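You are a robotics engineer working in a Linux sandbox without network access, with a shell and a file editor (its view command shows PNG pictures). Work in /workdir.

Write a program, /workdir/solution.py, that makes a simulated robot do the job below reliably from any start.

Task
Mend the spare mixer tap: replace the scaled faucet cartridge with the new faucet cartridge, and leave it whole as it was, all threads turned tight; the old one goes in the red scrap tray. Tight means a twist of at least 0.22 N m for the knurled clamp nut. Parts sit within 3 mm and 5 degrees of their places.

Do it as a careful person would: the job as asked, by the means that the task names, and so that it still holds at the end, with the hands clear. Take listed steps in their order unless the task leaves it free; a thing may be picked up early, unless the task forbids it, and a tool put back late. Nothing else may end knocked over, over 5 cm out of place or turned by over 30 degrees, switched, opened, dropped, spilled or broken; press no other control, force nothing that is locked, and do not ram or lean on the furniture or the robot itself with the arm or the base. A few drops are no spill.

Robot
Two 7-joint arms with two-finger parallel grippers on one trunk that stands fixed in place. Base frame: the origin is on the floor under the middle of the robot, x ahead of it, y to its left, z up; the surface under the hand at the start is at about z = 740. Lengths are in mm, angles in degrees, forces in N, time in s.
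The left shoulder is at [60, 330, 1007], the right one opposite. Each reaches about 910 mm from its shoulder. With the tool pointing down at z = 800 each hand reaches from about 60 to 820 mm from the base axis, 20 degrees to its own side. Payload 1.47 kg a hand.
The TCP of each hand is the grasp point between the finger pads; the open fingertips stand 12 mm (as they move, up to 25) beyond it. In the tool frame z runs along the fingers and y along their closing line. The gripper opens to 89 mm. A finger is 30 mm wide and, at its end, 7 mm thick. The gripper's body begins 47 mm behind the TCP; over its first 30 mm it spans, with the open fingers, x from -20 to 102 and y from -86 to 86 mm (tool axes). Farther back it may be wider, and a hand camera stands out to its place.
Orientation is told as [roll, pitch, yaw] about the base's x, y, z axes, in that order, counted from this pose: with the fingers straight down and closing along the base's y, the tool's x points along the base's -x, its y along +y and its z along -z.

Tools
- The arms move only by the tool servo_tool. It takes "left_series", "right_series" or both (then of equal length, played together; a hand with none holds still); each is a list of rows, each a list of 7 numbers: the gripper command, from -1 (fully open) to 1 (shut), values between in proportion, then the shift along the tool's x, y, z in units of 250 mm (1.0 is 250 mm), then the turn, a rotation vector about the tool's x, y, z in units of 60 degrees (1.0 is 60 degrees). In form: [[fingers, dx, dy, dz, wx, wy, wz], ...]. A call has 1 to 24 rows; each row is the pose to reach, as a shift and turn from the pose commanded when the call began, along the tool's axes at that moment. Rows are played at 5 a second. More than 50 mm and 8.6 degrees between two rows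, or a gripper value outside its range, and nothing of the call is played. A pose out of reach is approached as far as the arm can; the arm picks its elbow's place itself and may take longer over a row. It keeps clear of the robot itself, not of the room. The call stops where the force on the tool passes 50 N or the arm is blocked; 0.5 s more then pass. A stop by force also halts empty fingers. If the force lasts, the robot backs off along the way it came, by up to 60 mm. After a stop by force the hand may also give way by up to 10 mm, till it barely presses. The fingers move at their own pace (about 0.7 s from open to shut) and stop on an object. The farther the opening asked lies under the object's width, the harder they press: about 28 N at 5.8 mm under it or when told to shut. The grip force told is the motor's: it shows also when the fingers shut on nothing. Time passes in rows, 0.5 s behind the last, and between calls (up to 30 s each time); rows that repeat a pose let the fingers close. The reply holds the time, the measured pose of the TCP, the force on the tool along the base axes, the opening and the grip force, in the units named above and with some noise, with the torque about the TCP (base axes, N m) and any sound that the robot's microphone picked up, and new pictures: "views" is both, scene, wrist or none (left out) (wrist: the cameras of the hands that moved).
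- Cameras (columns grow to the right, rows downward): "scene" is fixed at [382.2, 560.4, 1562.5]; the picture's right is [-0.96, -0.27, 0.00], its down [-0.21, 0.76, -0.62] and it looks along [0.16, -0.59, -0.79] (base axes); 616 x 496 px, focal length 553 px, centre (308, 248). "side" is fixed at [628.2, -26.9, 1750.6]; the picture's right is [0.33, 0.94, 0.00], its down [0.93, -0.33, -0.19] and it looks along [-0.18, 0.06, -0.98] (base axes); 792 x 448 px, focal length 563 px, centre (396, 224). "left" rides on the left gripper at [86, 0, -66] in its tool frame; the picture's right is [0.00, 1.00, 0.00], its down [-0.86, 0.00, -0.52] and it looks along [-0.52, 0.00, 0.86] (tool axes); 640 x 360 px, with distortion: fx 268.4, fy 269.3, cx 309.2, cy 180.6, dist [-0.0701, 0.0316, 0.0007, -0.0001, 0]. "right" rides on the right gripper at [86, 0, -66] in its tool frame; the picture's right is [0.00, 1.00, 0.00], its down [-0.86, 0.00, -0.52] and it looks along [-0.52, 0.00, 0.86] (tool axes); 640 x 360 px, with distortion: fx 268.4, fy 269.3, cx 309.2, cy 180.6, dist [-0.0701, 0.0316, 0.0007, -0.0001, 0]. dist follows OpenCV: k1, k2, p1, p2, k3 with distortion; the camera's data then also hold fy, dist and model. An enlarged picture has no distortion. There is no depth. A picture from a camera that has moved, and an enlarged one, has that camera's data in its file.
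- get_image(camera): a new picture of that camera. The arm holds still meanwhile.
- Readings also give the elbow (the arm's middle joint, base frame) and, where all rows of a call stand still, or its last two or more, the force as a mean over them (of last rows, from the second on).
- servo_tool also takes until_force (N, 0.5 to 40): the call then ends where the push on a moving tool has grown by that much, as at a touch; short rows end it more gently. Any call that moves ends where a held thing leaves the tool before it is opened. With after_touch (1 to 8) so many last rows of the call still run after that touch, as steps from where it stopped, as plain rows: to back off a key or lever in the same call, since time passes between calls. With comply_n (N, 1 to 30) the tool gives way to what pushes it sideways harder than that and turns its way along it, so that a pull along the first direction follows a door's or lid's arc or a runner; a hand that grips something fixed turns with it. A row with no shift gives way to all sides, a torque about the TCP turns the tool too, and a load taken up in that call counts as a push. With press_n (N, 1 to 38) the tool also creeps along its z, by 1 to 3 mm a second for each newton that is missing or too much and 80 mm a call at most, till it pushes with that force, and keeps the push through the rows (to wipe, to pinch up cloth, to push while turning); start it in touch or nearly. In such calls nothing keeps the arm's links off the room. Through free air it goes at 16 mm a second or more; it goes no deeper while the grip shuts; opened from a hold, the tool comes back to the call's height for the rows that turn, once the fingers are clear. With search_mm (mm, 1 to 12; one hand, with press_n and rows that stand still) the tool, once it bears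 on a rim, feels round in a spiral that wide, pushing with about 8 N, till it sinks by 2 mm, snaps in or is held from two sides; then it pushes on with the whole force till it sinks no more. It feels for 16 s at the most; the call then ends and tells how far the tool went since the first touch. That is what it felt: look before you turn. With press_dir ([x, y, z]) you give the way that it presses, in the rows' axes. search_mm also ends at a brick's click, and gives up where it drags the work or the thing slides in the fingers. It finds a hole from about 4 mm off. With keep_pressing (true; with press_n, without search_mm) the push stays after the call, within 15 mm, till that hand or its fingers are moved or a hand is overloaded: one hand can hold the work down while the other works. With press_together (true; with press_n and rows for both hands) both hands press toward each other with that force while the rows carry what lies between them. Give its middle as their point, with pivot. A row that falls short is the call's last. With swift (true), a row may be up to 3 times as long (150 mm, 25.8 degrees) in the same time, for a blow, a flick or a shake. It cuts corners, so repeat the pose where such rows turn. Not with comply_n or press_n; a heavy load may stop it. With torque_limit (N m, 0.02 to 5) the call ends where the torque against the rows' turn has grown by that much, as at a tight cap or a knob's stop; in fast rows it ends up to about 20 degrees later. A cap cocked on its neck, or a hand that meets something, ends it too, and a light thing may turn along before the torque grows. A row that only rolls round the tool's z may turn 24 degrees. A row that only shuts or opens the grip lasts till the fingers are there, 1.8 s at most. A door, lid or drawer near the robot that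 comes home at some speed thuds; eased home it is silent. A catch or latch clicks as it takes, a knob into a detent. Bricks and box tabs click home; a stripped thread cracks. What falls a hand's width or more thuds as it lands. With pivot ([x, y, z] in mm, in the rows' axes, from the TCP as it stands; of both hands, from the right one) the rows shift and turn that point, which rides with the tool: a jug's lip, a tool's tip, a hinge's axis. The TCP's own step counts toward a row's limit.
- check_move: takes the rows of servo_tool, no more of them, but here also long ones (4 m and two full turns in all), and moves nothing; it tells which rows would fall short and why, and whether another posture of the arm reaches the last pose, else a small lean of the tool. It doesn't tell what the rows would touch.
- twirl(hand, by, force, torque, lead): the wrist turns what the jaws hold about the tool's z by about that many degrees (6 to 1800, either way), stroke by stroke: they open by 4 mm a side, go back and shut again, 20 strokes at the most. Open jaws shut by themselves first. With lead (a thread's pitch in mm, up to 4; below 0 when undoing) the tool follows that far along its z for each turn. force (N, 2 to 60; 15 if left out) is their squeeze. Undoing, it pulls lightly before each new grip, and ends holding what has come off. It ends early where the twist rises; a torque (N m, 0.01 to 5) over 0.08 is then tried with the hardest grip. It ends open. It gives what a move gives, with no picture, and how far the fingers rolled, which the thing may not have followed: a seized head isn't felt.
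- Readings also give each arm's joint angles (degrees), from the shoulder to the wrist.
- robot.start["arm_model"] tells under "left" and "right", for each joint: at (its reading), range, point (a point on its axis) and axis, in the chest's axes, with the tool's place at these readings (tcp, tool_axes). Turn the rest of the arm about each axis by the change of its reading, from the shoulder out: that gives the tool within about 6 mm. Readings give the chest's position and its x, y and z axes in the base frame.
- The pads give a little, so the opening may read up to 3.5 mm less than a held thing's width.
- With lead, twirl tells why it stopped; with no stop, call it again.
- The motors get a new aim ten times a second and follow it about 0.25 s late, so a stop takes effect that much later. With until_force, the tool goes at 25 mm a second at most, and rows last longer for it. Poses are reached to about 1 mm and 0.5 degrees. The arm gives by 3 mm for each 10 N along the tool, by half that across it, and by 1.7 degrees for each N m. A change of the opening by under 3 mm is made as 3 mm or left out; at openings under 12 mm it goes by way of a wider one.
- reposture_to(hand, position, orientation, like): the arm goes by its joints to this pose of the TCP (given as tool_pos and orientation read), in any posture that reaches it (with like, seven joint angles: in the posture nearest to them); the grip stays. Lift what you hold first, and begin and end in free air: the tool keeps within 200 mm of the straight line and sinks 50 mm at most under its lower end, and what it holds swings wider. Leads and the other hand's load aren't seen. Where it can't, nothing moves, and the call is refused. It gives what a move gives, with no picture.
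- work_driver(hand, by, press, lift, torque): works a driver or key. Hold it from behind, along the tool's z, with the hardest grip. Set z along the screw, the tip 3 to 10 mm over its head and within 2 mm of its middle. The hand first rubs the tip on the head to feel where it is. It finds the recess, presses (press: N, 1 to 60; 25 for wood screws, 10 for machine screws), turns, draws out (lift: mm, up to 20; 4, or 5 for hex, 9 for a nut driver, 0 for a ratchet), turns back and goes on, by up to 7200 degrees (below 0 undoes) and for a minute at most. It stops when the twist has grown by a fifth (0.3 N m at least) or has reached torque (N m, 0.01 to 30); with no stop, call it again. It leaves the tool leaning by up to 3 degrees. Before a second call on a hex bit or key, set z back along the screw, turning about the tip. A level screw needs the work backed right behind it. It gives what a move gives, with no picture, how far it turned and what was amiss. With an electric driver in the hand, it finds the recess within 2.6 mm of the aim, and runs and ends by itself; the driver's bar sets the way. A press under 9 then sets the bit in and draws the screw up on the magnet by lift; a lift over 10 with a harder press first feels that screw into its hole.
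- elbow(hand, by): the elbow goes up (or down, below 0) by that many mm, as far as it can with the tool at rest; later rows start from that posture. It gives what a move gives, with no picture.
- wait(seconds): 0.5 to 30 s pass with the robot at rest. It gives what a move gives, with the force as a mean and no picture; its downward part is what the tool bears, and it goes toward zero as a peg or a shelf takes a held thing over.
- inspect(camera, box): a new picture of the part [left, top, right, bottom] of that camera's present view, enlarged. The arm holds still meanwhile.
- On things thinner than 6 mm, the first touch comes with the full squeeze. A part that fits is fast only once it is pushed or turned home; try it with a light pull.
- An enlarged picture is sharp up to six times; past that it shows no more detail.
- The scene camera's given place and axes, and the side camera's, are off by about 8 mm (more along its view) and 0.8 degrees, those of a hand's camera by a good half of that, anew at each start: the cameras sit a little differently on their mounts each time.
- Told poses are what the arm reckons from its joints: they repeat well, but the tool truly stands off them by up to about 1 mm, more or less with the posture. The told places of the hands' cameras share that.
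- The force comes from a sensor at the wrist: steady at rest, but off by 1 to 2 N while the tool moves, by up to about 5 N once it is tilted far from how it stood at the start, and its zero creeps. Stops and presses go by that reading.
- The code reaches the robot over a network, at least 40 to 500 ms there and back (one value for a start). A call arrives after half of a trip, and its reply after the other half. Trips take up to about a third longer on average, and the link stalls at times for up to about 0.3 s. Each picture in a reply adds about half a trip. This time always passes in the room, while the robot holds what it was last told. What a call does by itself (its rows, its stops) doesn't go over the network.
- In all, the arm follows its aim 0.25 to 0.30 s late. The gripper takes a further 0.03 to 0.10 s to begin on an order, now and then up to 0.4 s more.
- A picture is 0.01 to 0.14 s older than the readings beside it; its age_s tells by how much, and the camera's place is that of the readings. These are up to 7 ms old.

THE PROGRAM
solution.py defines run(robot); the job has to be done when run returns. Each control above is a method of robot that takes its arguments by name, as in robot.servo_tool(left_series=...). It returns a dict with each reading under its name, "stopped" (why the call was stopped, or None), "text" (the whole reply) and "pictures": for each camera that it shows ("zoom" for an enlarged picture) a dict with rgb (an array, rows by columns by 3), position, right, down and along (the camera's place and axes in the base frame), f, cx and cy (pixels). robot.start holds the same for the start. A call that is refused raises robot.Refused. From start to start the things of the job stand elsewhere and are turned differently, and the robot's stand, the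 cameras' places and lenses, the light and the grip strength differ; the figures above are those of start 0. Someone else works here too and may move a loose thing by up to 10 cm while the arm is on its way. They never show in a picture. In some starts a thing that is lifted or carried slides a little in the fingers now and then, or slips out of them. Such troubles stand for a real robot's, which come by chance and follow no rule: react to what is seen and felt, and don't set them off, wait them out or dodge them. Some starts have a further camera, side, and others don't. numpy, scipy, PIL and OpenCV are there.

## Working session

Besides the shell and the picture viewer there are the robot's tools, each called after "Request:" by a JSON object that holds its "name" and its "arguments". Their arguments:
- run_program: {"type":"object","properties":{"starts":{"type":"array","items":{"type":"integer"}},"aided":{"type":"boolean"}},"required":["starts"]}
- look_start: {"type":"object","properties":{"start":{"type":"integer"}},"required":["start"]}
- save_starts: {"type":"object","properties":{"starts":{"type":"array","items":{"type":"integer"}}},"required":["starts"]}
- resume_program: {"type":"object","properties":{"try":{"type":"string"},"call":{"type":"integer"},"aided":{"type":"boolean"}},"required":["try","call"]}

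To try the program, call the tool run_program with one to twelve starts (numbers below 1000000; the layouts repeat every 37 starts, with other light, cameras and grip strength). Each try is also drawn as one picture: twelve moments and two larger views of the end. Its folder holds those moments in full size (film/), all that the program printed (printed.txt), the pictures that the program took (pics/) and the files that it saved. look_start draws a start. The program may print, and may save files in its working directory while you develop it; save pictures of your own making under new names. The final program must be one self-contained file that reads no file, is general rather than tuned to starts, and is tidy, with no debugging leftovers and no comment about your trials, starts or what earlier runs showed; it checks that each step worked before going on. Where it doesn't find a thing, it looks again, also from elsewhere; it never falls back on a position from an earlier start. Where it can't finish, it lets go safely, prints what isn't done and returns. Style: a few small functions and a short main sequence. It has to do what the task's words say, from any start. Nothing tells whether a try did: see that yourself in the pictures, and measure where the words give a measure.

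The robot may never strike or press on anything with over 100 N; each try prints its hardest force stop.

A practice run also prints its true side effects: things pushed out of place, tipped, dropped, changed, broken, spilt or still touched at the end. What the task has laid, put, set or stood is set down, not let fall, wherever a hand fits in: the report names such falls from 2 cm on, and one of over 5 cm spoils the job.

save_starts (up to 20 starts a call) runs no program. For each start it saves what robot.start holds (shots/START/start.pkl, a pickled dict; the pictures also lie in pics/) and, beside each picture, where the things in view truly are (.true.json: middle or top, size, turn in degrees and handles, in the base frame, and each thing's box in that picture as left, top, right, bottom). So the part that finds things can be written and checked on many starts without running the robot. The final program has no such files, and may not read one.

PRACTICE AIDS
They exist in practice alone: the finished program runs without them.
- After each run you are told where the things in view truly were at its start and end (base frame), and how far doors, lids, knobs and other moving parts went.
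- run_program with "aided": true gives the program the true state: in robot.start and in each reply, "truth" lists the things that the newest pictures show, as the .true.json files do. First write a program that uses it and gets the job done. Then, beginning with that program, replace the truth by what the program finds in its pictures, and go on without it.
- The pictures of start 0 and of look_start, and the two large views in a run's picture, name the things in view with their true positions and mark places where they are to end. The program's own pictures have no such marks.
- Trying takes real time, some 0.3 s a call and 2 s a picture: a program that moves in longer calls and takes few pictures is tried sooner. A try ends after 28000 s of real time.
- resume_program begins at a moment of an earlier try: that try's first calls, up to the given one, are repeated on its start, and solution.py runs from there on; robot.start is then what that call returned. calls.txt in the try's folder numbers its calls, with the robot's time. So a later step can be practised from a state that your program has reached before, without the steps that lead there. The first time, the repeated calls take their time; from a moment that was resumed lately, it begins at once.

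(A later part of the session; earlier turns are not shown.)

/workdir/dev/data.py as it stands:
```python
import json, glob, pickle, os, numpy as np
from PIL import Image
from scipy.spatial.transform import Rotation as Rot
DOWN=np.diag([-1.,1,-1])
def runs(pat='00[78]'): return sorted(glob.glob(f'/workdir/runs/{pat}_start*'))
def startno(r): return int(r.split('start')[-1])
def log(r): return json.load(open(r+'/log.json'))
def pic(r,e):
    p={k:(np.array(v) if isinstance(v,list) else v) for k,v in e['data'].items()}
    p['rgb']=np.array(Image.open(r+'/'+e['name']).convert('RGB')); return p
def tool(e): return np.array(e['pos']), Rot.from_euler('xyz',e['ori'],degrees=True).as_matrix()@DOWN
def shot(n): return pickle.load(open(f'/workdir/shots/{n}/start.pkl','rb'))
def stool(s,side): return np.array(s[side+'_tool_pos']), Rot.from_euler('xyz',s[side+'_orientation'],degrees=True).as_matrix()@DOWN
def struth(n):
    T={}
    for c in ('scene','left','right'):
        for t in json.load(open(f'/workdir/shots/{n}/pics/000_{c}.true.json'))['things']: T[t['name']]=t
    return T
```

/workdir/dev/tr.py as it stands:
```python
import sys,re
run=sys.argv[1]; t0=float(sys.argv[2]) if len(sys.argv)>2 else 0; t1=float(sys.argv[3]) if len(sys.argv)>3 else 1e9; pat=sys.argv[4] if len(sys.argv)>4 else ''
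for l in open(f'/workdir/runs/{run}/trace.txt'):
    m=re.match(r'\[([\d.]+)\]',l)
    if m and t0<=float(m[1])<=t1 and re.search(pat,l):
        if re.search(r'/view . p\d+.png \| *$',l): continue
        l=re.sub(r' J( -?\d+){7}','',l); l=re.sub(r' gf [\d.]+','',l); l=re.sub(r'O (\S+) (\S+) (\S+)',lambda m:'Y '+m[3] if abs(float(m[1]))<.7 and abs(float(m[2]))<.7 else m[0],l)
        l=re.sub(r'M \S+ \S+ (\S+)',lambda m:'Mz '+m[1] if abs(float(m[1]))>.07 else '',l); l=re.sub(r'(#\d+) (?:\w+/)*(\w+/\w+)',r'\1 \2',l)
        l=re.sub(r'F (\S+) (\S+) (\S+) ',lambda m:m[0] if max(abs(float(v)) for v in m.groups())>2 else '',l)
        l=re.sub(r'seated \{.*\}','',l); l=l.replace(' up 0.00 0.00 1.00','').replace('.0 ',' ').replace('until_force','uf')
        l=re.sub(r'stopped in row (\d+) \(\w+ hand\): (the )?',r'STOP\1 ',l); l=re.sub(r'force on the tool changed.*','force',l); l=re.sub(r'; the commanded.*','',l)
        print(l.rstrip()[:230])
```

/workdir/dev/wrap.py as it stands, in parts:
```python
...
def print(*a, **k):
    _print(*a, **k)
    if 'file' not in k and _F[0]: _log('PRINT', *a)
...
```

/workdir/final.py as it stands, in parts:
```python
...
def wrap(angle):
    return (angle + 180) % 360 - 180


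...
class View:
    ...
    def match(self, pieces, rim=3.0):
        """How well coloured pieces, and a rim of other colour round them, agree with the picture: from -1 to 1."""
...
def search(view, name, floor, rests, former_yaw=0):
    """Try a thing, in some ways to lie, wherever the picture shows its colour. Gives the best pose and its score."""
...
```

```bash
cd /workdir
cat > dev/ev.py <<'E'
"""compact events of a run, relative to the tap"""
import sys,re; sys.path.insert(0,'/workdir/dev')
from data import *
run=sys.argv[1]; t0=float(sys.argv[2]) if len(sys.argv)>2 else 0; t1=float(sys.argv[3]) if len(sys.argv)>3 else 1e9
n=int(run.split('start')[1]); tap=np.array([*struth(n%37)['faucet dome']['centre'][:2],748])
rel=lambda m,i=1:'(%d,%d,%d)'%tuple(np.round(np.array([float(m[i+k]) for k in range(3)])-tap))
out=[]; falses=0
for l in open(f'/workdir/runs/{run}/trace.txt'):
    m=re.match(r'\[([\d.]+)\]',l)
    if not m or not t0<=float(m[1])<=t1: continue
    t=m[1].split('.')[0]
    if 'PRINT' in l: print(t,' '.join(out)); out=[]; print('   ==',l.split('PRINT')[1].strip()); continue
    for q in re.finditer(r' (lever|dome|nut|old|new):(\S+) (\S+) (\S+) y(\S+) t(\S+)',l):
        if float(q[4])<850:
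            s=f'T:{q[1]}{rel(q,2)}y{q[5]}t{q[6]}'
            if out and out[-1].startswith('T:'+q[1]): out[-1]=s
            else: out.append(s)
    q=re.search(r'> (spot|verify) (lever|dome|nut|old|new) (True |False )?p(\d+) (?:(\S+) (\S+) (\S+) yaw (\S+) up (\S+) (\S+) (\S+)(?: s(\S+))?)?',l)
    if q:
        if q[3]=='False ': out.append('x')
        else: out.append(f'{q[1][0]}{q[4]}{rel(q,5)}y{float(q[8]):.0f}u{float(q[11]):.1f}'+(f's{q[12]}' if q[12] else ''))
    q=re.search(r'> choose_grasp (\w+) square (\w+) q (\S+) hand (\S+) (\S+) (\S+) yaw (\S+) up (\S+)',l)
    if q: out.append(f'G{q[2][0]}{rel(q,4)}y{float(q[7]):.0f}l{-np.degrees(np.arcsin(float(q[8]))):.0f}')
    q=re.search(r'(push_clear|pick_up)/(feel|press|push_clear) .* P (\S+) (\S+) (\S+) O',l)
    if q: out.append(('P' if 'push' in l else 'F')+rel(q,3)+('!' if 'stopped' in l else ''))
    if '> turned_over' in l and 'True' in l: out.append('FLIP')
print(' '.join(out))
E
for n in 0 1 2; do echo "#### $n"; python dev/ev.py 018_start$n 36; done | cut -c1-600
```

```text
#### 0
64 T:lever(8,-312,9)y-121t19 s2(39,-330,6)y149u0.9s0.87 s3(38,-330,6)y149u0.9s0.87 GT(31,-325,31)y149l20 v4(36,-329,6)y149u0.9 F(29,-325,31) v5(40,-332,6)y149u0.9 T:lever(-63,176,12)y-66t177
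   == DROPPED lever
102 s6(-95,163,27)y-156u-1.0s0.73 s7(-95,163,27)y-156u-1.0s0.81 GT(-94,163,42)y114l-0 v8(-92,160,27)y-154u-1.0 F(-92,160,42) v9(-91,158,27)y-154u-1.0 T:lever(-54,-290,12)y-30t177 s10(-70,-319,27)y-118u-1.0s0.68
   == RECOVERED lever
127 s11(-71,-318,27)y-120u-1.0s0.69 GT(-70,-318,42)y150l-0 v12(-67,-320,27)y-118u-1.0 F(-67,-319,42) v13(-66,-320,27)y-117u-1.0 T:lever(-77,-124,15)y-151t98
   == DROPPED lever
139 s14(-112,-114,18)y-39u0.0s0.56 GF(-115,-118,33)y-129l0
   == _recover lever: it is not where it was
198 x x x x x x x x x x x
   == _recover lever: cannot see the lever
212 
   == _recover lever: it is not on the tap
247 s28(-33,-119,18)y146u0.0s0.37 s29(-112,-114,18)y-38u0.0s0.56 s30(-112,-115,18)y-38u0.0s0.47 P(-4,-134,31) T:lever(-103,-121,15)y105t88 P(-71,-117,30) P(-64,-120,31)
   == _recover lever: it had to be pushed clear
268 s31(-137,-106,18)y-50u0.0s0.51 GT(-141,-109,33)y-140l0 v32(-132,-100,18)y-54u0.0 F(-136,-104,33)
   == _recover lever: it is not where it was
363 s34(-137,-105,18)y-50u0.0s0.45 GT(-141,-109,33)y-140l0 v35(-132,-101,18)y-50u0.0 T:lever(-100,-118,15)y-151t105 F(-135,-104,33) T:lever(7,-234,15)y148t104 x x x x x x x x x x x
   == _recover lever: cannot see the lever
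363 
   == FAILED lever 6 tries have failed

#### 1
110 T:lever(-69,-322,9)y-141t19 s2(-48,-352,6)y128u0.9s0.75 T:dome(-67,-183,16)y-33t0 s4(-67,-187,0)y-123u1.0s0.69 s5(-67,-188,0)y-123u1.0s0.68 GT(-67,-188,24)y147l-0 v6(-66,-185,0)y-123u1.0 F(-66,-186,24) v7(-68,-183,0)y-123u1.0 T:dome(26,-72,45)y-89t15
   == DROPPED dome
155 x x x x x x x x x x x
   == _recover dome: cannot see the dome
170 
   == _recover dome: it is not on the tap
181 s20(32,-80,20)y0u1.0s0.26 s21(34,-80,60)y150u0.0s0.34 GT(29,-77,73)y-30l0
   == _recover dome: it is not where it was
231 s23(-63,-60,47)y52u0.0s0.44 s24(19,-82,60)y126u0.0s0.31 s25(-46,-61,47)y116u0.0s0.43 s26(21,-82,60)y126u0.0s0.30 s27(34,-86,47)y121u0.0s0.31 s28(-66,-32,47)y-42u0.0s0.58 s29(50,-85,0)y-10u1.0s0.31 s30(43,-82,47)y152u0.0s0.42 GF(37,-80,60)y-28l-0 v31(43,-96,47)y121u0.0 F(41,-90,60) v32(48,-96,47)y139u0.0 T:dome(80,-155,17)y152t178
   == _recover dome: the fingers are empty
245 T:dome(80,-154,16)y152t180 x x s35(79,-158,33)y0u-1.0s0.50 s36(80,-158,33)y0u-1.0s0.54 GT(80,-158,34)y135l-0
   == _recover dome: it is not where it was
250 s38(79,-158,33)y0u-1.0s0.54 GT(79,-158,34)y135l-0
   == _recover dome: it is not where it was
250 
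   == FAILED dome 6 tries have failed
276 s40(-48,-353,6)y128u0.9s0.88 GT(-54,-346,31)y128l20 v41(-47,-352,6)y128u0.9 F(-52,-344,30) v42(-47,-351,6)y128u0.9 T:lever(-19,168,12)y88t177
   == DROPPED lever
320 s43(21,165,6)y180u0.9s0.80 s44(24,166,6)y179u0.9s0.79 GT(15,166,31)y179l20 v45(17,167,6)y178u0.9 FLIP GT(14,167,42)y88l-0 v46(12,166,27)y-2u-1.0 F(10,166,41) v47(12,165,27)y-2u-1.0 T:lever(-110,-263,12)y136t177 s48(-85,-243,27)y45u-1.0s0.71
   == RECOVERED lever
347 s49(-85,-242,27)y45u-1.0s0.71 GT(-85,-243,42)y135l-0 v50(-85,-244,27)y43u-1.0 F(-86,-245,41) v51(-86,-244,27)y43u-1.0 T:lever(-61,65,40)y-89t169
   == DROPPED lever
373 s52(-94,63,47)y-178u-1.0s0.56 GF(-93,63,62)y92l-0 v53(-100,61,47)y178u-1.0 F(-100,62,62) v54(-99,60,47)y176u-1.0 T:lever(-78,-243,12)y-45t177
   == _recover lever: the fingers are empty
405 s55(-103,-270,27)y-135u-1.0s0.77 s56(-101,-270,27)y-134u-1.0s0.70 GT(-101,-270,42)y136l0 v57(-101,-270,27)y-133u-1.0 F(-101,-270,42) v58(-98,-270,27)y-131u-1.0 T:lever(-8,-320,12)y-53t177 s59(-36,-345,27)y-140u-1.0s0.71
   == RECOVERED lever
429 s60(-36,-345,27)y-140u-1.0s0.71 GT(-35,-344,42)y130l0 v61(-35,-345,27)y-140u-1.0 F(-34,-345,42) v62(-33,-344,27)y-140u-1.0 T:lever(-41,-136,9)y-99t20
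   == DROPPED lever
451 s63(-5,-143,6)y172u0.9s0.82 s64(-5,-143,6)y172u0.9s0.84 GT(-14,-142,31)y-8l-20 v65(-7,-138,6)y172u0.9 F(-16,-138,35)!
   == _recover lever: the fingers met something
470 s66(-5,-142,6)y172u0.9s0.83 GT(-14,-141,31)y-8l-20 v67(-7,-138,6)y173u0.9 F(-16,-136,35)!
   == _recover lever: the fingers met something
489 s68(-5,-143,6)y172u0.9s0.84 GT(-14,-142,31)y-8l-20 v69(-7,-137,6)y173u0.9 F(-16,-136,35)!
   == _recover lever: the fingers met something
508 s70(-5,-143,6)y172u0.9s0.84 GT(-14,-141,31)y-8l-20 v71(-7,-138,6)y173u0.9 F(-15,-136,35)!
   == _recover lever: the fingers met something
527 s72(-5,-143,6)y172u0.9s0.83 GT(-14,-142,31)y-8l-20 v73(-7,-138,6)y173u0.9 F(-16,-137,35)!
   == _recover lever: the fingers met something
546 s74(-5,-143,6)y172u0.9s0.83 GT(-14,-142,31)y-8l-20 v75(-7,-138,6)y173u0.9 F(-16,-136,35)!
   == _recover lever: the fingers met something
546 
   == FAILED lever 6 tries have failed

#### 2
107 T:lever(-94,-321,9)y-134t19 s2(-68,-347,6)y136u0.9s0.88 T:dome(28,-302,16)y-39t0 s4(28,-304,0)y-129u1.0s0.63 s5(28,-304,0)y-129u1.0s0.64 GT(28,-304,24)y141l-0 v6(30,-304,0)y-129u1.0 F(30,-304,25) v7(28,-302,0)y-129u1.0 T:dome(91,-458,8)y-144t180
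   == CARRY the fingers are empty
107 
   == DROPPED dome
152 x x x x x x x x x x x
   == _recover dome: cannot see the dome
169 
   == _recover dome: it is not on the tap
218 x s21(-65,-60,47)y48u0.0s0.53 x x x x x x x x x x
   == _recover dome: cannot see the dome
232 
   == _recover dome: it is not on the tap
284 s33(-58,51,47)y-36u0.0s0.29 x s35(-66,-58,47)y40u0.0s0.50 x x x x x x x x x x
   == _recover dome: cannot see the dome
299 
   == _recover dome: it is not on the tap
299 
   == FAILED dome 6 tries have failed
322 s47(-68,-347,6)y136u0.9s0.87 GT(-74,-341,31)y136l20 v48(-67,-347,6)y136u0.9 F(-73,-341,30) v49(-67,-347,6)y136u0.9 T:lever(-61,-438,4)y-72t177
   == CARRY the fingers are empty
322 
   == DROPPED lever
381 x x x x x x x x x x x
   == _recover lever: cannot see the lever
396 
   == _recover lever: it is not on the tap
461 s62(-83,29,26)y112u0.9s0.39 x s64(-44,-35,26)y-136u0.9s0.52 x x x x x x x x x x
   == _recover lever: cannot see the lever
475 
   == _recover lever: it is not on the tap
534 x s77(-48,-38,47)y44u-1.0s0.59 x x x x x x x x x x
   == _recover lever: cannot see the lever
547 
   == _recover lever: it is not on the tap
547 
   == FAILED lever 6 tries have failed
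```

```bash
cd /workdir; python dev/tr.py 018_start2 96 108 | cut -c1-220; python dev/tr.py 018_start2 312 323 | cut -c1-220; echo; python dev/tr.py 018_start3 0 1000 "empty|left the tool" | cut -c1-220;  python dev/tr.py 018_start4 0 1000 "empty|left the tool" | cut -c1-220; for n in 3 4; do echo "#### $n"; python dev/ev.py 018_start$n 30; done | cut -c1-600
```

```text
[98.0] #48 pick_up/feel r 12 uf=5 P 638 -423.9 772.7 Y -39.7  gap 80.3 |
[98.0]   > verify dome p7 635.8 -422.3 748 yaw -129.4
[99.8] #50 pick_up/move r 2  P 636.5 -422.5 772.4 Y -39.2  gap 80.3 |
[101.6] #51 shut/jaws r 1  P 636.5 -422.4 772.3 Y -39.2  gap 54.1 |  dome:636 -422 765 y-39 t0
[104.0] #52 rise/move r 8  P 635.6 -423 970.5 Y -39.2  gap 54.1 |  dome:635 -422 963 y-39 t0
[106.3] #53 travel/stroke r 12  P 635.7 -422.8 970.2 Y 139.3  gap 8.8 |  dome:698 -576 758 y-140 t172 heard: thud STOP9 held thing left the tool
[107.9] #54 open_for/jaws r 1  P 635.9 -423.2 970.2 Y 139.3  gap 79.5 |  dome:699 -578 756 y-144 t180
[107.9] PRINT CARRY the fingers are empty
[107.9] PRINT DROPPED dome
[312.2] #165 pick_up/feel r 12 uf=5 P 535.4 -460.8 778.4 O -0.3 -19.8 -43.8  gap 60.5 |
[312.2]   > verify lever p49 540.9 -466.7 754 yaw 136.1 up -0.34 0.00 0.94
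[314.7] #167 shut/jaws r 1  P 535.5 -460.9 778.8 O -0.3 -19.8 -43.8  gap 34.7 |  lever:514 -440 757 y-133 t19
[315.9] #168 rise/back_off r 2  P 522 -448.7 825.6 O -0.2 -20 -44.1  gap 34.7 |  lever:501 -428 804 y-133 t19
[318.0] #169 rise/move r 6  P 522.7 -448.8 970.1 Y -44.1  gap 34.7 |  lever:497 -425 959 y-133 t1
[320.7] #170 travel/stroke r 13  P 522.8 -449.3 970.5 Y 99.1  gap 0 |  lever:542 -541 756 y-69 t119 heard: thud STOP10 held thing left the tool
[322.3] #171 open_for/jaws r 1  P 522.5 -449.2 970.3 Y 99.1  gap 61.1 |  lever:547 -558 752 y-72 t177
[322.3] PRINT CARRY the fingers are empty
[322.3] PRINT DROPPED lever

[33.4] #15 travel/move r 12  P 690.4 -510.1 971 Y -44.8  gap 0 |  lever:723 -435 763 y-3 t92 heard: thud STOP12 held thing left the tool
[35.0] PRINT remove lever: the fingers are empty
[475.6] #245 travel/stroke r 6  P 729.3 -492.8 966.3 Y -171.8  gap 0 |  lever:789 -576 760 y89 t163 heard: thud STOP6 held thing left the tool
[477.0] PRINT CARRY the fingers are empty
[32.3] #18 travel/move r 12  P 550.2 -402.6 970 Y -36.9  gap 0 |  lever:607 -395 760 y-132 t12 heard: thud STOP12 held thing left the tool
[33.5] PRINT remove lever: the fingers are empty
[95.8] #61 rise/move l 7  P 645.9 124.8 948.3 Y 156.7  gap 0 |  new:678 131 765 y-134 t90 STOP5 held thing left the tool
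[97.0] PRINT _recover new: the fingers are empty
[175.8] #106 travel/stroke l 13  P 665.4 121.2 970.1 Y -173.4  gap 0 |  new:641 102 767 y-31 t90 heard: thud STOP6 held thing left the tool
[177.0] PRINT _recover new: the fingers are empty
[372.0] #210 travel/move r 9  P 593.1 2 970.5 Y -89.8  gap 0 |  new:577 114 767 y-2 t90 heard: thud STOP4 held thing left the tool
[373.4] PRINT CARRY the fingers are empty
[535.6] #303 rise/move r 7  P 515.7 93 939.7 Y 3.5  gap 0 |  new:495 48 766 y155 t90 STOP5 held thing left the tool
[537.0] PRINT CARRY the fingers are empty
#### 3
35 T:lever(54,-286,12)y59t177
   == remove lever: the fingers are empty
193 s2(84,-305,6)y148u0.9s0.75 s3(86,-305,6)y148u0.9s0.79 T:dome(-108,177,16)y4t0 s5(-107,177,0)y-86u1.0s0.70 T:nut(-67,-323,8)y-2t0 s7(-66,-322,0)y-137u1.0s0.70 s8(-66,-322,0)y-137u1.0s0.69 GT(-66,-322,25)y133l-0 v9(-67,-321,0)y-137u1.0 F(-66,-321,25) v10(-67,-320,0)y-137u1.0 T:nut(14,152,8)y-111t180
   == DROPPED nut
240 s11(13,151,16)y0u-1.0s0.53 s12(13,151,16)y0u-1.0s0.79 GT(13,151,25)y120l-0 v13(14,154,16)y0u-1.0 F(14,154,25) v14(14,154,16)y0u-1.0 T:nut(33,-183,8)y6t180 s15(33,-182,16)y0u-1.0s0.70
   == RECOVERED nut
272 s16(-108,177,0)y-86u1.0s0.73 GT(-108,177,24)y-176l-0 v17(-109,178,0)y-86u1.0 F(-110,178,25) v18(-110,178,0)y-86u1.0 T:dome(-89,-46,38)y177t0
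   == DROPPED dome
320 x x x x x x x x x x x
   == _recover dome: cannot see the dome
335 
   == _recover dome: it is not on the tap
354 s31(-61,56,47)y-122u0.0s0.45 x s33(-101,-58,47)y36u0.0s0.47 s34(-90,-59,47)y92u0.0s0.45 GF(-90,-61,64)y-88l20
   == _recover dome: it is not where it was
385 s36(-88,-47,20)y92u1.0s0.45 P(-92,-55,82)! P(-91,-55,82)
   == _recover dome: it had to be pushed clear
407 s37(-84,-36,47)y-123u0.0s0.44 GF(-92,-47,64)y-123l20 v38(-93,-38,47)y-107u0.0 F(-97,-51,64)
   == _recover dome: it is not where it was
439 s40(-83,-37,47)y-128u0.0s0.46 P(-40,-51,54) T:dome(-172,-38,16)y-20t180 P(-110,-52,54) P(-102,-51,54)
   == _recover dome: it had to be pushed clear
439 
   == FAILED dome 6 tries have failed
477 s41(86,-304,6)y148u0.9s0.79 GT(78,-300,31)y148l20 v42(87,-304,6)y148u0.9 FLIP GF(80,-310,45)y-122l20 v43(85,-301,27)y-30u-1.0 F(80,-308,45) v44(85,-301,27)y-30u-1.0 T:lever(125,-406,4)y91t177
   == CARRY the fingers are empty
477 
   == DROPPED lever
535 x x x x x x x x x x x
   == _recover lever: cannot see the lever
549 
   == _recover lever: it is not on the tap
583 s57(-45,32,26)y-174u0.9s0.41 s58(-171,-39,18)y-120u0.0s0.55 s59(-172,-40,18)y20u0.0s0.24 T:dome(-172,-38,17)y-20t180 P(-186,-20,57)! T:dome(-172,-38,16)y-20t180 P(-151,-81,57) P(-155,-73,57)
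   == _recover lever: it had to be pushed clear
611 s60(-170,-37,18)y-40u0.0s0.24 P(-172,14,34) T:dome(-173,-96,16)y-30t180 P(-172,-56,34) P(-172,-47,34)
   == _recover lever: it had to be pushed clear
632 s61(-179,-117,6)y22u0.9s0.26 s62(-166,-97,18)y-18u0.0s0.27 GF(-168,-101,33)y-108l-0
   == _recover lever: it is not where it was
662 s64(-170,-96,18)y-18u0.0s0.26 P(-179,-45,30) T:dome(-170,-154,16)y-49t180 P(-161,-113,30) P(-163,-104,30)
   == _recover lever: it had to be pushed clear
662 
   == FAILED lever 6 tries have failed
701 s65(33,-182,16)y0u-1.0s0.69 GT(33,-182,25)y148l-0 v66(33,-181,16)y0u-1.0 F(33,-181,25) v67(34,-181,16)y0u-1.0 T:nut(-84,-71,30)y-61t180
   == DROPPED nut
752 x x x x s72(-88,-97,43)y119u0.0s0.40 x s74(-42,61,43)y-160u0.0s0.53 x x x x x x
   == _recover nut: cannot see the nut

#### 4
33 T:lever(-53,-325,9)y-133t20
   == remove lever: the fingers are empty
66 s2(-27,-350,6)y135u0.9s0.82 s3(-26,-349,6)y135u0.9s0.86 s4(-78,-171,0)y0u1.0s0.62 GT(-80,-171,78)y130l-0 v6(-80,-171,0)y-140u1.0 F(-79,-171,78) v7(-80,-171,0)y-140u1.0 T:new(-31,202,16)y67t90
   == DROPPED new
97 s8(2,187,18)y156u0.0s0.82 s9(0,186,18)y155u0.0s0.82 GT(-14,193,33)y-25l0 v10(4,187,18)y157u0.0 F(-11,192,34) v11(3,187,18)y157u0.0 T:new(20,201,17)y-134t90
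   == _recover new: the fingers are empty
125 x x s14(-2,225,18)y-42u0.0s0.73 s15(-7,223,18)y-42u0.0s0.75 GF(5,212,33)y-42l-0 v16(-5,223,18)y-43u0.0 F(6,212,46)!
   == _recover new: the fingers met something
151 s17(-7,222,18)y-42u0.0s0.74 P(44,232,51) T:new(8,190,18)y47t90 P(14,212,57)! P(21,216,57)
   == _recover new: it had to be pushed clear
177 s18(-19,214,18)y-44u0.0s0.72 GF(-2,197,37)y136l-20 v19(-18,214,18)y-44u0.0 F(0,197,38) v20(-17,214,18)y-44u0.0 T:new(-17,172,19)y-31t90
   == _recover new: the fingers are empty
227 x x s23(8,203,18)y-124u0.0s0.65 s24(0,204,18)y-120u0.0s0.73 GT(-8,190,33)y60l0 v25(4,203,18)y-122u0.0 F(-4,191,33) v26(5,203,18)y-124u0.0 T:new(-82,184,18)y97t90 s27(-118,180,18)y7u0.0s0.72
   == RECOVERED new
258 s28(-26,-350,6)y135u0.9s0.86 GT(-32,-343,31)y135l20 v29(-27,-350,6)y135u0.9 F(-33,-344,31) v30(-26,-350,6)y135u0.9 T:lever(-92,-145,9)y-60t20
   == DROPPED lever
275 s31(-60,-124,6)y-148u0.9s0.77 GF(-61,-124,32)y-148l-0 v32(-59,-124,6)y-148u0.9 F(-60,-124,43)!
   == _recover lever: the fingers met something
307 s33(-60,-124,6)y-148u0.9s0.75 P(-21,-125,30) T:lever(-132,-166,9)y-18t19 P(-91,-125,30) P(-83,-125,30)
   == _recover lever: it had to be pushed clear
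351 s34(-120,-134,27)y72u-1.0s0.73 s35(-118,-135,27)y70u-1.0s0.70 GT(-118,-136,42)y160l0 v36(-116,-136,27)y68u-1.0 FLIP GT(-119,-142,31)y68l-20 v37(-120,-129,6)y-108u0.9 F(-122,-138,31) T:lever(-66,-259,9)y59t20 s38(-96,-240,6)y-30u0.9s0.64
   == RECOVERED lever
373 s39(-117,181,18)y7u0.0s0.72 GT(-101,183,33)y-173l-0 v40(-117,181,18)y6u0.0 F(-102,183,34) v41(-118,180,18)y6u0.0 T:new(-81,184,19)y-2t90
   == CARRY the fingers are empty
373 
   == DROPPED new
414 s42(-77,220,18)y-92u0.0s0.73 s43(-81,220,18)y-90u0.0s0.74 GT(-81,204,33)y90l-0 v44(-78,221,18)y-92u0.0 F(-78,205,34) v45(-78,220,18)y-92u0.0 T:new(-123,164,18)y94t90 s46(-159,161,18)y4u0.0s0.77
   == RECOVERED new
440 s47(-96,-241,6)y-30u0.9s0.65 GT(-88,-245,31)y150l-20 v48(-97,-241,6)y-30u0.9 F(-89,-246,31) v49(-97,-240,6)y-30u0.9 T:lever(-10,221,15)y141t88
   == DROPPED lever
472 x x x s53(-48,216,18)y-16u0.0s0.56 s54(-45,215,18)y-16u0.0s0.57 GT(-46,210,33)y-106l-0 v55(-45,213,18)y-15u0.0 F(-46,208,34)
   == _recover lever: it is not where it was
485 s57(-46,214,18)y-15u0.0s0.55 GT(-47,209,33)y-105l-0 v58(-45,213,18)y-15u0.0 F(-46,209,33)
   == _recover lever: it is not where it was
514 s60(-47,214,18)y-15u0.0s0.55 GT(-48,209,33)y-105l-0 v61(-46,213,18)y-15u0.0 F(-48,208,33) T:lever(-138,44,15)y167t104 s62(-151,78,18)y-95u0.0s0.54
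   == RECOVERED lever
537 s63(-158,162,18)y4u0.0s0.75 GT(-142,163,33)y-176l-0 v64(-159,162,18)y4u0.0 F(-143,163,33) v65(-158,162,18)y3u0.0 T:new(-163,118,18)y155t90
   == CARRY the fingers are empty
537 
   == DROPPED new
549 s66(-178,88,18)y65u0.0s0.85 s67(-179,87,18)y65u0.0s0.70 GF(-172,101,33)y65l-0 v68(-177,87,18)y66u0.0 T:lever(-137,44,16)y169t108 F(-170,103,58)!
   == _recover new: the fingers met something
572 T:lever(-138,44,15)y166t104 s69(-177,87,18)y66u0.0s0.70 P(-181,62,30) T:new(-161,179,18)y180t90 P(-163,130,30) T:new(-161,179,18)y-180t90 P(-165,122,30)
   == _recover new: it had to be pushed clear
610 s70(-161,145,18)y90u0.0s0.67 s71(-162,144,18)y90u0.0s0.78 GT(-162,160,33)y-90l-0 v72(-161,142,18)y91u0.0 F(-161,158,33) T:new(-67,-198,18)y67t90 s73(-96,-182,18)y-23u0.0s0.67
   == RECOVERED new
624 s74(-149,78,18)y-95u0.0s0.55 GF(-162,80,37)y175l20 v75(-149,80,18)y-97u0.0 F(-162,81,37)
   == _take lever: it is not where it was
651 s77(-148,79,18)y-97u0.0s0.53 P(-118,122,35) T:lever(-152,-11,15)y-179t104 P(-153,62,35) P(-149,69,35)
   == _take lever: it had to be pushed clear
721 x x x x x x x x x x x
   == _take lever: cannot see the lever
753 x x x x s93(-171,21,18)y-81u0.0s0.42 s94(-172,20,18)y-81u0.0s0.54 GT(-177,19,33)y-171l-0 v95(-173,19,18)y-80u0.0 F(-178,18,33)
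   == _take lever: it is not where it was
s97(-173,20,18)y-80u0.0s0.54 GT(-178,19,33)y-170l-0 v98(-173,19,18)y-80u0.0 F(-178,19,34)
```

```bash
cd /workdir; for n in 5 6 8 9; do echo "#### $n"; python dev/ev.py 018_start$n 200; done | sed 's/_recover //' | cut -c1-420
```

```text
#### 5
203 F(-46,-77,58)
   == nut: it is not where it was
232 s13(-49,-84,43)y82u0.0s0.46 P(-2,-75,63) T:nut(-55,-60,30)y179t0 P(-72,-75,64) P(-64,-75,64)
   == nut: it had to be pushed clear
291 x x s16(-63,-81,43)y90u0.0s0.52 x x x s20(-69,-76,43)y40u0.0s0.63 s21(-62,-83,43)y76u0.0s0.46 GT(-62,-84,58)y-104l-0 v22(-58,-82,43)y74u0.0 F(-59,-82,58) T:nut(-73,181,8)y115t0 s23(-72,182,0)y16u1.0s0.76
   == RECOVERED nut
320 s24(-126,-182,0)y-116u1.0s0.75 GT(-126,-182,24)y154l-0 v25(-127,-181,0)y-116u1.0 F(-126,-182,25) v26(-128,-181,0)y-116u1.0 T:dome(10,158,16)y-39t180
   == DROPPED dome
363 s27(14,159,33)y0u-1.0s0.67 s28(12,158,33)y0u-1.0s0.52 GT(12,158,34)y135l-0 v29(18,156,33)y0u-1.0 F(18,157,34) v30(13,157,33)y0u-1.0 T:dome(-87,-182,16)y68t180 s31(-85,-182,33)y0u-1.0s0.72
   == RECOVERED dome
390 s32(-42,-323,6)y138u0.9s0.86 GT(-48,-317,31)y138l20 v33(-43,-323,6)y138u0.9 F(-50,-317,30) v34(-41,-324,6)y139u0.9 T:lever(-59,-140,15)y25t28
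   == DROPPED lever
407 s35(-66,-120,27)y116u-1.0s0.62 GF(-66,-121,42)y-154l0 v36(-64,-107,27)y110u-1.0 F(-63,-108,46)!
   == lever: the fingers met something
436 s37(-70,-113,27)y118u-1.0s0.64 P(-32,-114,30) T:dome(-89,-183,16)y71t180 T:lever(-92,-142,9)y77t20 P(-101,-113,30) P(-94,-114,30)
   == lever: it had to be pushed clear
458 s38(-121,-137,27)y170u-1.0s0.71 s39(-118,-137,27)y170u-1.0s0.67 GF(-118,-137,42)y-100l-0 v40(-121,-131,27)y164u-1.0 F(-120,-130,52)!
   == lever: the fingers met something
486 s41(-118,-137,27)y170u-1.0s0.68 T:lever(-91,-141,9)y78t20 P(-156,-148,31) T:lever(-46,-144,9)y25t20 P(-88,-129,30) P(-96,-132,31)
   == lever: it had to be pushed clear
507 s42(-72,-114,18)y-82u0.0s0.56 s43(-59,-110,6)y-67u0.9s0.64 GF(-59,-110,32)y-67l0 v44(-58,-110,6)y-68u0.9 F(-58,-110,43)!
   == lever: the fingers met something
536 s45(-58,-110,6)y-68u0.9s0.67 P(-92,-92,50) T:lever(-16,-177,13)y5t9 P(-31,-127,51) T:lever(-14,-179,9)y6t20 P(-38,-123,51)
   == lever: it had to be pushed clear
536 
   == FAILED lever 6 tries have failed
572 s46(-71,182,0)y16u1.0s0.79 GT(-71,182,25)y-164l-0 v47(-74,181,0)y16u1.0 F(-74,181,25) v48(-75,181,0)y16u1.0 T:nut(-79,81,30)y87t0
   == DROPPED nut
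586 s49(-80,95,43)y-88u0.0s0.54 GT(-80,96,58)y92l-0 v50(-74,99,43)y-108u0.0 F(-74,99,58)
   == nut: it is not where it was
599 s52(-73,99,43)y-106u0.0s0.54 GT(-73,99,58)y74l-0 v53(-74,101,43)y-82u0.0 F(-75,102,57)
   == nut: it is not where it was
630 s55(-76,100,43)y-98u0.0s0.53 GT(-76,100,58)y82l-0 v56(-73,102,43)y-103u0.0 F(-73,102,57) T:nut(-56,-312,8)y153t0 s57(-54,-312,0)y-40u1.0s0.64
   == RECOVERED nut
660 s58(-86,-183,33)y0u-1.0s0.73 GT(-86,-183,34)y64l-0 v59(-89,-185,33)y0u-1.0 F(-89,-185,34) v60(-88,-182,33)y0u-1.0 T:dome(-75,116,26)y-166t139
   == DROPPED dome
679 x s62(-66,102,27)y100u0.0s0.49 s63(-70,140,27)y-93u0.0s0.50 s64(-68,141,27)y-107u0.0s0.50 GT(-70,135,40)y73l-0 v65(-68,140,27)y-99u0.0 F(-68,134,40)
   == dome: it is not where it was
691 s67(-68,140,27)y-103u0.0s0.50 GT(-70,134,40)y77l-0 v68(-70,140,27)y-94u0.0 F(-70,134,40)
   == dome: it is not where it was
711 s70(-67,140,27)y-112u0.0s0.50 GT(-70,134,40)y68l-0 v71(-67,140,27)y-100u0.0 F(-68,134,39) T:dome(-134,87,16)y21t180
   == dome: the fingers are empty
s72(-126,94,27)y-140u0.0s0.50 x s74(-132,88,33)y0u-1.0s0.50 x x x x s79(-136,89,33)y0u-1.0s0.53 x x
#### 6
269 T:nut(-133,-184,8)y73t0 s11(-133,-183,0)y74u1.0s0.77 s12(-133,-183,0)y74u1.0s0.76 GT(-133,-183,25)y164l-0 v13(-133,-183,0)y74u1.0 F(-133,-183,25) v14(-136,-183,0)y74u1.0 T:nut(-36,63,37)y111t18
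   == DROPPED nut
290 s15(-42,87,43)y-83u0.0s0.56 GF(-42,87,58)y97l0 v16(-42,82,43)y-70u0.0 F(-42,82,57)
   == nut: it is not where it was
324 s18(-42,89,43)y-90u0.0s0.58 P(3,69,64) T:nut(-55,66,30)y120t0 P(-64,87,64) P(-57,85,63)
   == nut: it had to be pushed clear
370 s19(-52,91,43)y-92u0.0s0.61 GT(-52,92,58)y88l0 v20(-51,85,43)y-102u0.0 F(-50,85,58) T:nut(-120,-188,8)y-152t0 s21(-120,-188,0)y-23u1.0s0.71
   == RECOVERED nut
410 s22(-128,317,0)y122u1.0s0.71 GT(-128,317,24)y-148l-0 v23(-129,317,0)y122u1.0 F(-128,317,25) v24(-130,315,0)y122u1.0 T:dome(-75,83,38)y-71t0
   == DROPPED dome
470 x s26(-88,79,47)y38u0.0s0.53 x s28(-71,97,0)y90u1.0s0.60 x x x x x x x x x
   == dome: cannot see the dome
488 
   == dome: it is not on the tap
504 s39(-73,94,0)y0u1.0s0.62 s40(-66,84,0)y0u1.0s0.46 GF(-66,84,24)y90l-0
   == dome: it is not where it was
536 s42(-66,86,0)y0u1.0s0.47 P(-66,86,80)! P(-65,86,80) T:dome(-99,146,19)y111t165 T:lever(-151,176,9)y-74t20
   == dome: it had to be pushed clear
588 s43(-103,152,27)y-53u0.0s0.49 s44(-97,148,33)y0u-1.0s0.48 GF(-97,148,34)y119l0 v45(-97,142,33)y0u-1.0 F(-97,143,34) v46(-96,140,33)y0u-1.0 T:dome(-136,290,16)y-158t180 s47(-137,292,33)y0u-1.0s0.53
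   == RECOVERED dome
617 s48(-117,188,6)y-164u0.9s0.89 GT(-126,185,31)y-164l20 v49(-115,188,6)y-164u0.9 F(-124,186,30) v50(-115,188,6)y-164u0.9 T:lever(-28,-132,12)y-89t177
   == DROPPED lever
663 s51(-62,-132,27)y-178u-1.0s0.72 s52(-61,-132,27)y-179u-1.0s0.77 GT(-60,-132,42)y-89l0 v53(-65,-128,27)y177u-1.0 F(-64,-128,41) v54(-64,-129,27)y178u-1.0 T:lever(-111,153,12)y-164t177 s55(-120,187,27)y106u-1.0s0.77
   == RECOVERED lever
708 s56(-119,-187,0)y-23u1.0s0.78 GT(-119,-187,25)y172l-0 v57(-121,-187,0)y-23u1.0 F(-120,-187,25) v58(-122,-187,0)y-23u1.0 T:nut(-4,170,8)y150t180
   == DROPPED nut
s59(-4,170,16)y0u-1.0s0.73 s60(-4,171,16)y0u-1.0s0.80 GT(-4,171,25)y-90l-0 v61(-6,170,16)y0u-1.0 F(-6,170,25) v62(-6,168,16)y0u-1.0 T:nut(-131,-185,8)y44t180
#### 8
221 F(-72,-90,45) v12(-73,-92,20)y0u1.0 T:nut(31,-183,8)y-2t0 s13(31,-183,0)y-93u1.0s0.71
   == RECOVERED nut
246 s14(10,-303,0)y-120u1.0s0.64 GT(10,-303,24)y150l-0 v15(11,-304,0)y-120u1.0 F(10,-303,25) v16(7,-302,0)y-120u1.0 T:dome(-39,-169,16)y-58t180
   == DROPPED dome
265 s17(-39,-169,33)y0u-1.0s0.64 s18(-38,-169,33)y0u-1.0s0.74 GT(-38,-169,34)y180l-0 v19(-36,-170,33)y0u-1.0 F(-37,-169,34)
   == dome: it is not where it was
280 s21(-39,-169,33)y0u-1.0s0.75 GT(-39,-169,34)y180l-0 v22(-36,-170,33)y0u-1.0 F(-37,-170,34)
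   == dome: it is not where it was
311 s24(-39,-169,33)y0u-1.0s0.74 GT(-39,-169,34)y180l-0 v25(-36,-170,33)y0u-1.0 F(-35,-170,34) T:dome(7,-280,16)y-85t180 s26(8,-281,33)y0u-1.0s0.74
   == RECOVERED dome
337 s27(-97,-342,6)y148u0.9s0.87 GT(-105,-337,31)y148l20 v28(-100,-342,6)y148u0.9 F(-107,-338,31) v29(-96,-345,6)y148u0.9 T:lever(-80,-137,85)y-15t2 T:new(-86,-180,36)y10t0 T:lever(-108,-163,9)y-56t20
   == DROPPED lever
355 s30(-79,-142,6)y-146u0.9s0.69 s31(-79,-142,6)y-146u0.9s0.67 GF(-80,-142,32)y-146l0 v32(-79,-143,6)y-146u0.9 T:new(-86,-181,36)y10t0 F(-79,-143,55)!
   == lever: the fingers met something
384 T:new(-86,-180,36)y10t0 s33(-79,-141,6)y-145u0.9s0.67 P(-40,-143,31) T:lever(-146,-186,9)y-14t20 P(-111,-143,31) P(-102,-144,31)
   == lever: it had to be pushed clear
430 s34(-140,-154,27)y76u-1.0s0.73 s35(-140,-155,27)y76u-1.0s0.70 GT(-140,-156,42)y166l0 v36(-134,-157,27)y72u-1.0 FLIP GF(-133,-155,32)y-108l-0 v37(-141,-150,6)y-103u0.9 F(-141,-151,32) T:lever(-133,-325,9)y-117t20 s38(-102,-343,6)y151u0.9s0.85
   == RECOVERED lever
470 s39(30,-183,0)y-93u1.0s0.71 GT(30,-183,25)y177l-0 v40(28,-184,0)y-93u1.0 F(28,-184,25) v41(26,-184,0)y-93u1.0 T:nut(-35,173,8)y41t180
   == DROPPED nut
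520 s42(-36,172,16)y0u-1.0s0.66 s43(-34,172,16)y0u-1.0s0.79 GT(-34,172,25)y-90l-0 v44(-36,173,16)y0u-1.0 F(-36,172,25) v45(-36,172,16)y0u-1.0 T:nut(-131,177,8)y48t180 s46(-131,176,16)y0u-1.0s0.75
   == RECOVERED nut
559 s47(7,-281,33)y0u-1.0s0.73 GT(7,-281,34)y153l-0 v48(8,-282,33)y0u-1.0 F(7,-281,34) v49(7,-282,33)y0u-1.0 T:dome(1,-111,27)y90t117
   == DROPPED dome
599 s50(5,-127,27)y100u0.0s0.54 s51(5,-129,27)y100u0.0s0.59 GF(4,-123,40)y-80l-0 v52(-4,-135,27)y80u0.0 F(-2,-130,40) v53(-9,-134,27)y77u0.0 T:dome(40,-272,16)y-19t180 s54(41,-274,33)y0u-1.0s0.62 s55(40,-273,33)y0u-1.0s0.73
   == RECOVERED dome
627 s56(-102,-343,6)y151u0.9s0.84 GT(-109,-338,31)y151l20 v57(-104,-343,6)y151u0.9 F(-111,-339,31) v58(-100,-346,6)y150u0.9 T:lever(-37,139,12)y-75t177
   == DROPPED lever
663 s59(-69,129,27)y-166u-1.0s0.77 s60(-70,130,27)y-166u-1.0s0.80 GT(-70,130,42)y104l-0 v61(-68,124,27)y-161u-1.0 F(-68,125,42) v62(-69,124,27)y-162u-1.0 T:lever(-72,-280,12)y-29t177 s63(-88,-310,27)y-121u-1.0s0.69
   == RECOVERED lever
697 s64(-133,176,16)y0u-1.0s0.73 GT(-133,176,25)y-158l-0 v65(-133,176,16)y0u-1.0 F(-133,176,24) v66(-133,175,16)y0u-1.0 T:nut(-105,88,23)y78t135
   == DROPPED nut
710 s67(-102,89,0)y0u1.0s0.56 GF(-109,93,29)y150l20 v68(-95,82,0)y0u1.0 F(-102,87,28)
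   == nut: it is not where it was
734 s70(-103,88,0)y0u1.0s0.55 T:nut(-105,89,23)y78t135 P(-102,88,67)! P(-102,88,67)
   == nut: it had to be pushed clear
s71(-103,89,0)y0u1.0s0.57 GF(-110,93,29)y150l20 v72(-96,82,0)y0u1.0 F(-104,86,29) T:nut(-137,176,94)y134t127
#### 9
208 s10(-7,-119,23)y-130u0.0s0.51 GF(-12,-125,41)y-130l20
   == nut: it is not where it was
261 x s13(-6,-121,23)y-137u0.0s0.60 x s15(-8,-121,23)y-137u0.0s0.41 x x s18(-9,-114,23)y-114u0.0s0.41 s19(-7,-120,23)y-130u0.0s0.42 P(-57,-126,51) T:new(-22,-155,36)y77t0 T:nut(11,-113,20)y-40t32 P(13,-125,52) P(4,-126,52)
   == nut: it had to be pushed clear
280 s20(14,-116,0)y-130u1.0s0.62 GF(14,-116,25)y-85l-0 v21(8,-111,0)y-130u1.0 F(7,-110,39)!
   == nut: the fingers met something
307 s22(14,-116,0)y-130u1.0s0.64 P(14,-116,61)! P(14,-115,61)
   == nut: it had to be pushed clear
326 s23(13,-115,0)y-130u1.0s0.63 GF(13,-115,25)y-85l-0 v24(8,-110,0)y-130u1.0 F(8,-110,39)!
   == nut: the fingers met something
354 s25(14,-116,0)y-130u1.0s0.63 P(59,-116,30) T:new(-26,-160,36)y85t0 T:nut(-47,-119,18)y-26t28 P(-10,-116,31) P(-3,-116,31)
   == nut: it had to be pushed clear
354 
   == FAILED nut 6 tries have failed
384 s26(-109,-187,0)y-123u1.0s0.69 GT(-109,-187,24)y147l-0 v27(-108,-187,0)y-123u1.0 F(-108,-186,24) v28(-109,-186,0)y-123u1.0 T:dome(-11,117,25)y3t141
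   == DROPPED dome
460 x x x s32(-1,96,27)y124u0.0s0.51 s33(-3,139,27)y-99u0.0s0.49 x s35(-7,101,27)y84u0.0s0.51 s36(-3,138,27)y-102u0.0s0.49 x x x s40(2,142,27)y-102u0.0s0.48 x s42(14,138,27)y-136u0.0s0.48 s43(-11,98,27)y75u0.0s0.49 s44(-17,93,27)y67u0.0s0.49 GF(-11,106,44)y67l20 v45(-26,94,27)y52u0.0 F(-16,103,48)
   == dome: it is not where it was
551 s47(-6,138,27)y-100u0.0s0.49 x x s50(-8,133,27)y-128u0.0s0.54 x s52(-8,101,27)y84u0.0s0.52 s53(-6,139,27)y-98u0.0s0.51 x s55(-1,97,27)y124u0.0s0.51 x x s58(-14,107,27)y48u0.0s0.51 s59(-16,94,27)y69u0.0s0.49 P(-13,62,63) T:dome(-11,168,20)y0t159 P(-13,132,64) T:dome(-11,162,16)y-1t180 P(-13,125,63)
   == dome: it had to be pushed clear
609 s60(-11,160,33)y0u-1.0s0.65 s61(-10,160,33)y0u-1.0s0.56 GT(-10,160,34)y-172l-0 v62(-5,158,33)y0u-1.0 F(-4,159,34) T:dome(-129,-204,16)y47t180 s63(-128,-207,33)y0u-1.0s0.73
   == RECOVERED dome
638 s64(-44,-333,6)y133u0.9s0.86 GT(-50,-327,31)y133l20 v65(-45,-332,6)y133u0.9 F(-51,-326,31) v66(-45,-332,6)y133u0.9 T:lever(-63,47,58)y-21t28
   == DROPPED lever
655 s67(-46,79,26)y-105u0.9s0.63 GF(-44,86,56)y75l20 v68(-50,84,26)y-104u0.9 F(-48,92,56)
   == lever: it is not where it was
685 s70(-46,80,26)y-102u0.9s0.63 P(-46,77,82)! T:lever(-63,47,58)y-23t27 P(-46,76,82) T:lever(-101,131,12)y77t177
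   == lever: it had to be pushed clear
705 s71(-62,121,6)y169u0.9s0.68 s72(-60,120,6)y167u0.9s0.75 GF(-61,120,32)y167l-0 v73(-62,120,6)y167u0.9 F(-62,121,43)!
   == lever: the fingers met something
730 s74(-64,120,6)y167u0.9s0.80 P(-26,121,31) T:lever(-157,137,13)y68t177 P(-96,121,31) T:lever(-157,137,12)y68t177 P(-88,122,30)
   == lever: it had to be pushed clear
s75(-119,121,6)y159u0.9s0.71 s76(-119,121,6)y159u0.9s0.80 GT(-128,124,31)y159l20 v77(-117,121,6)y159u0.9 FLIP GT(-120,122,42)y69l-0 v78(-126,119,27)y-25u-1.0 F(-128,119,42)
```

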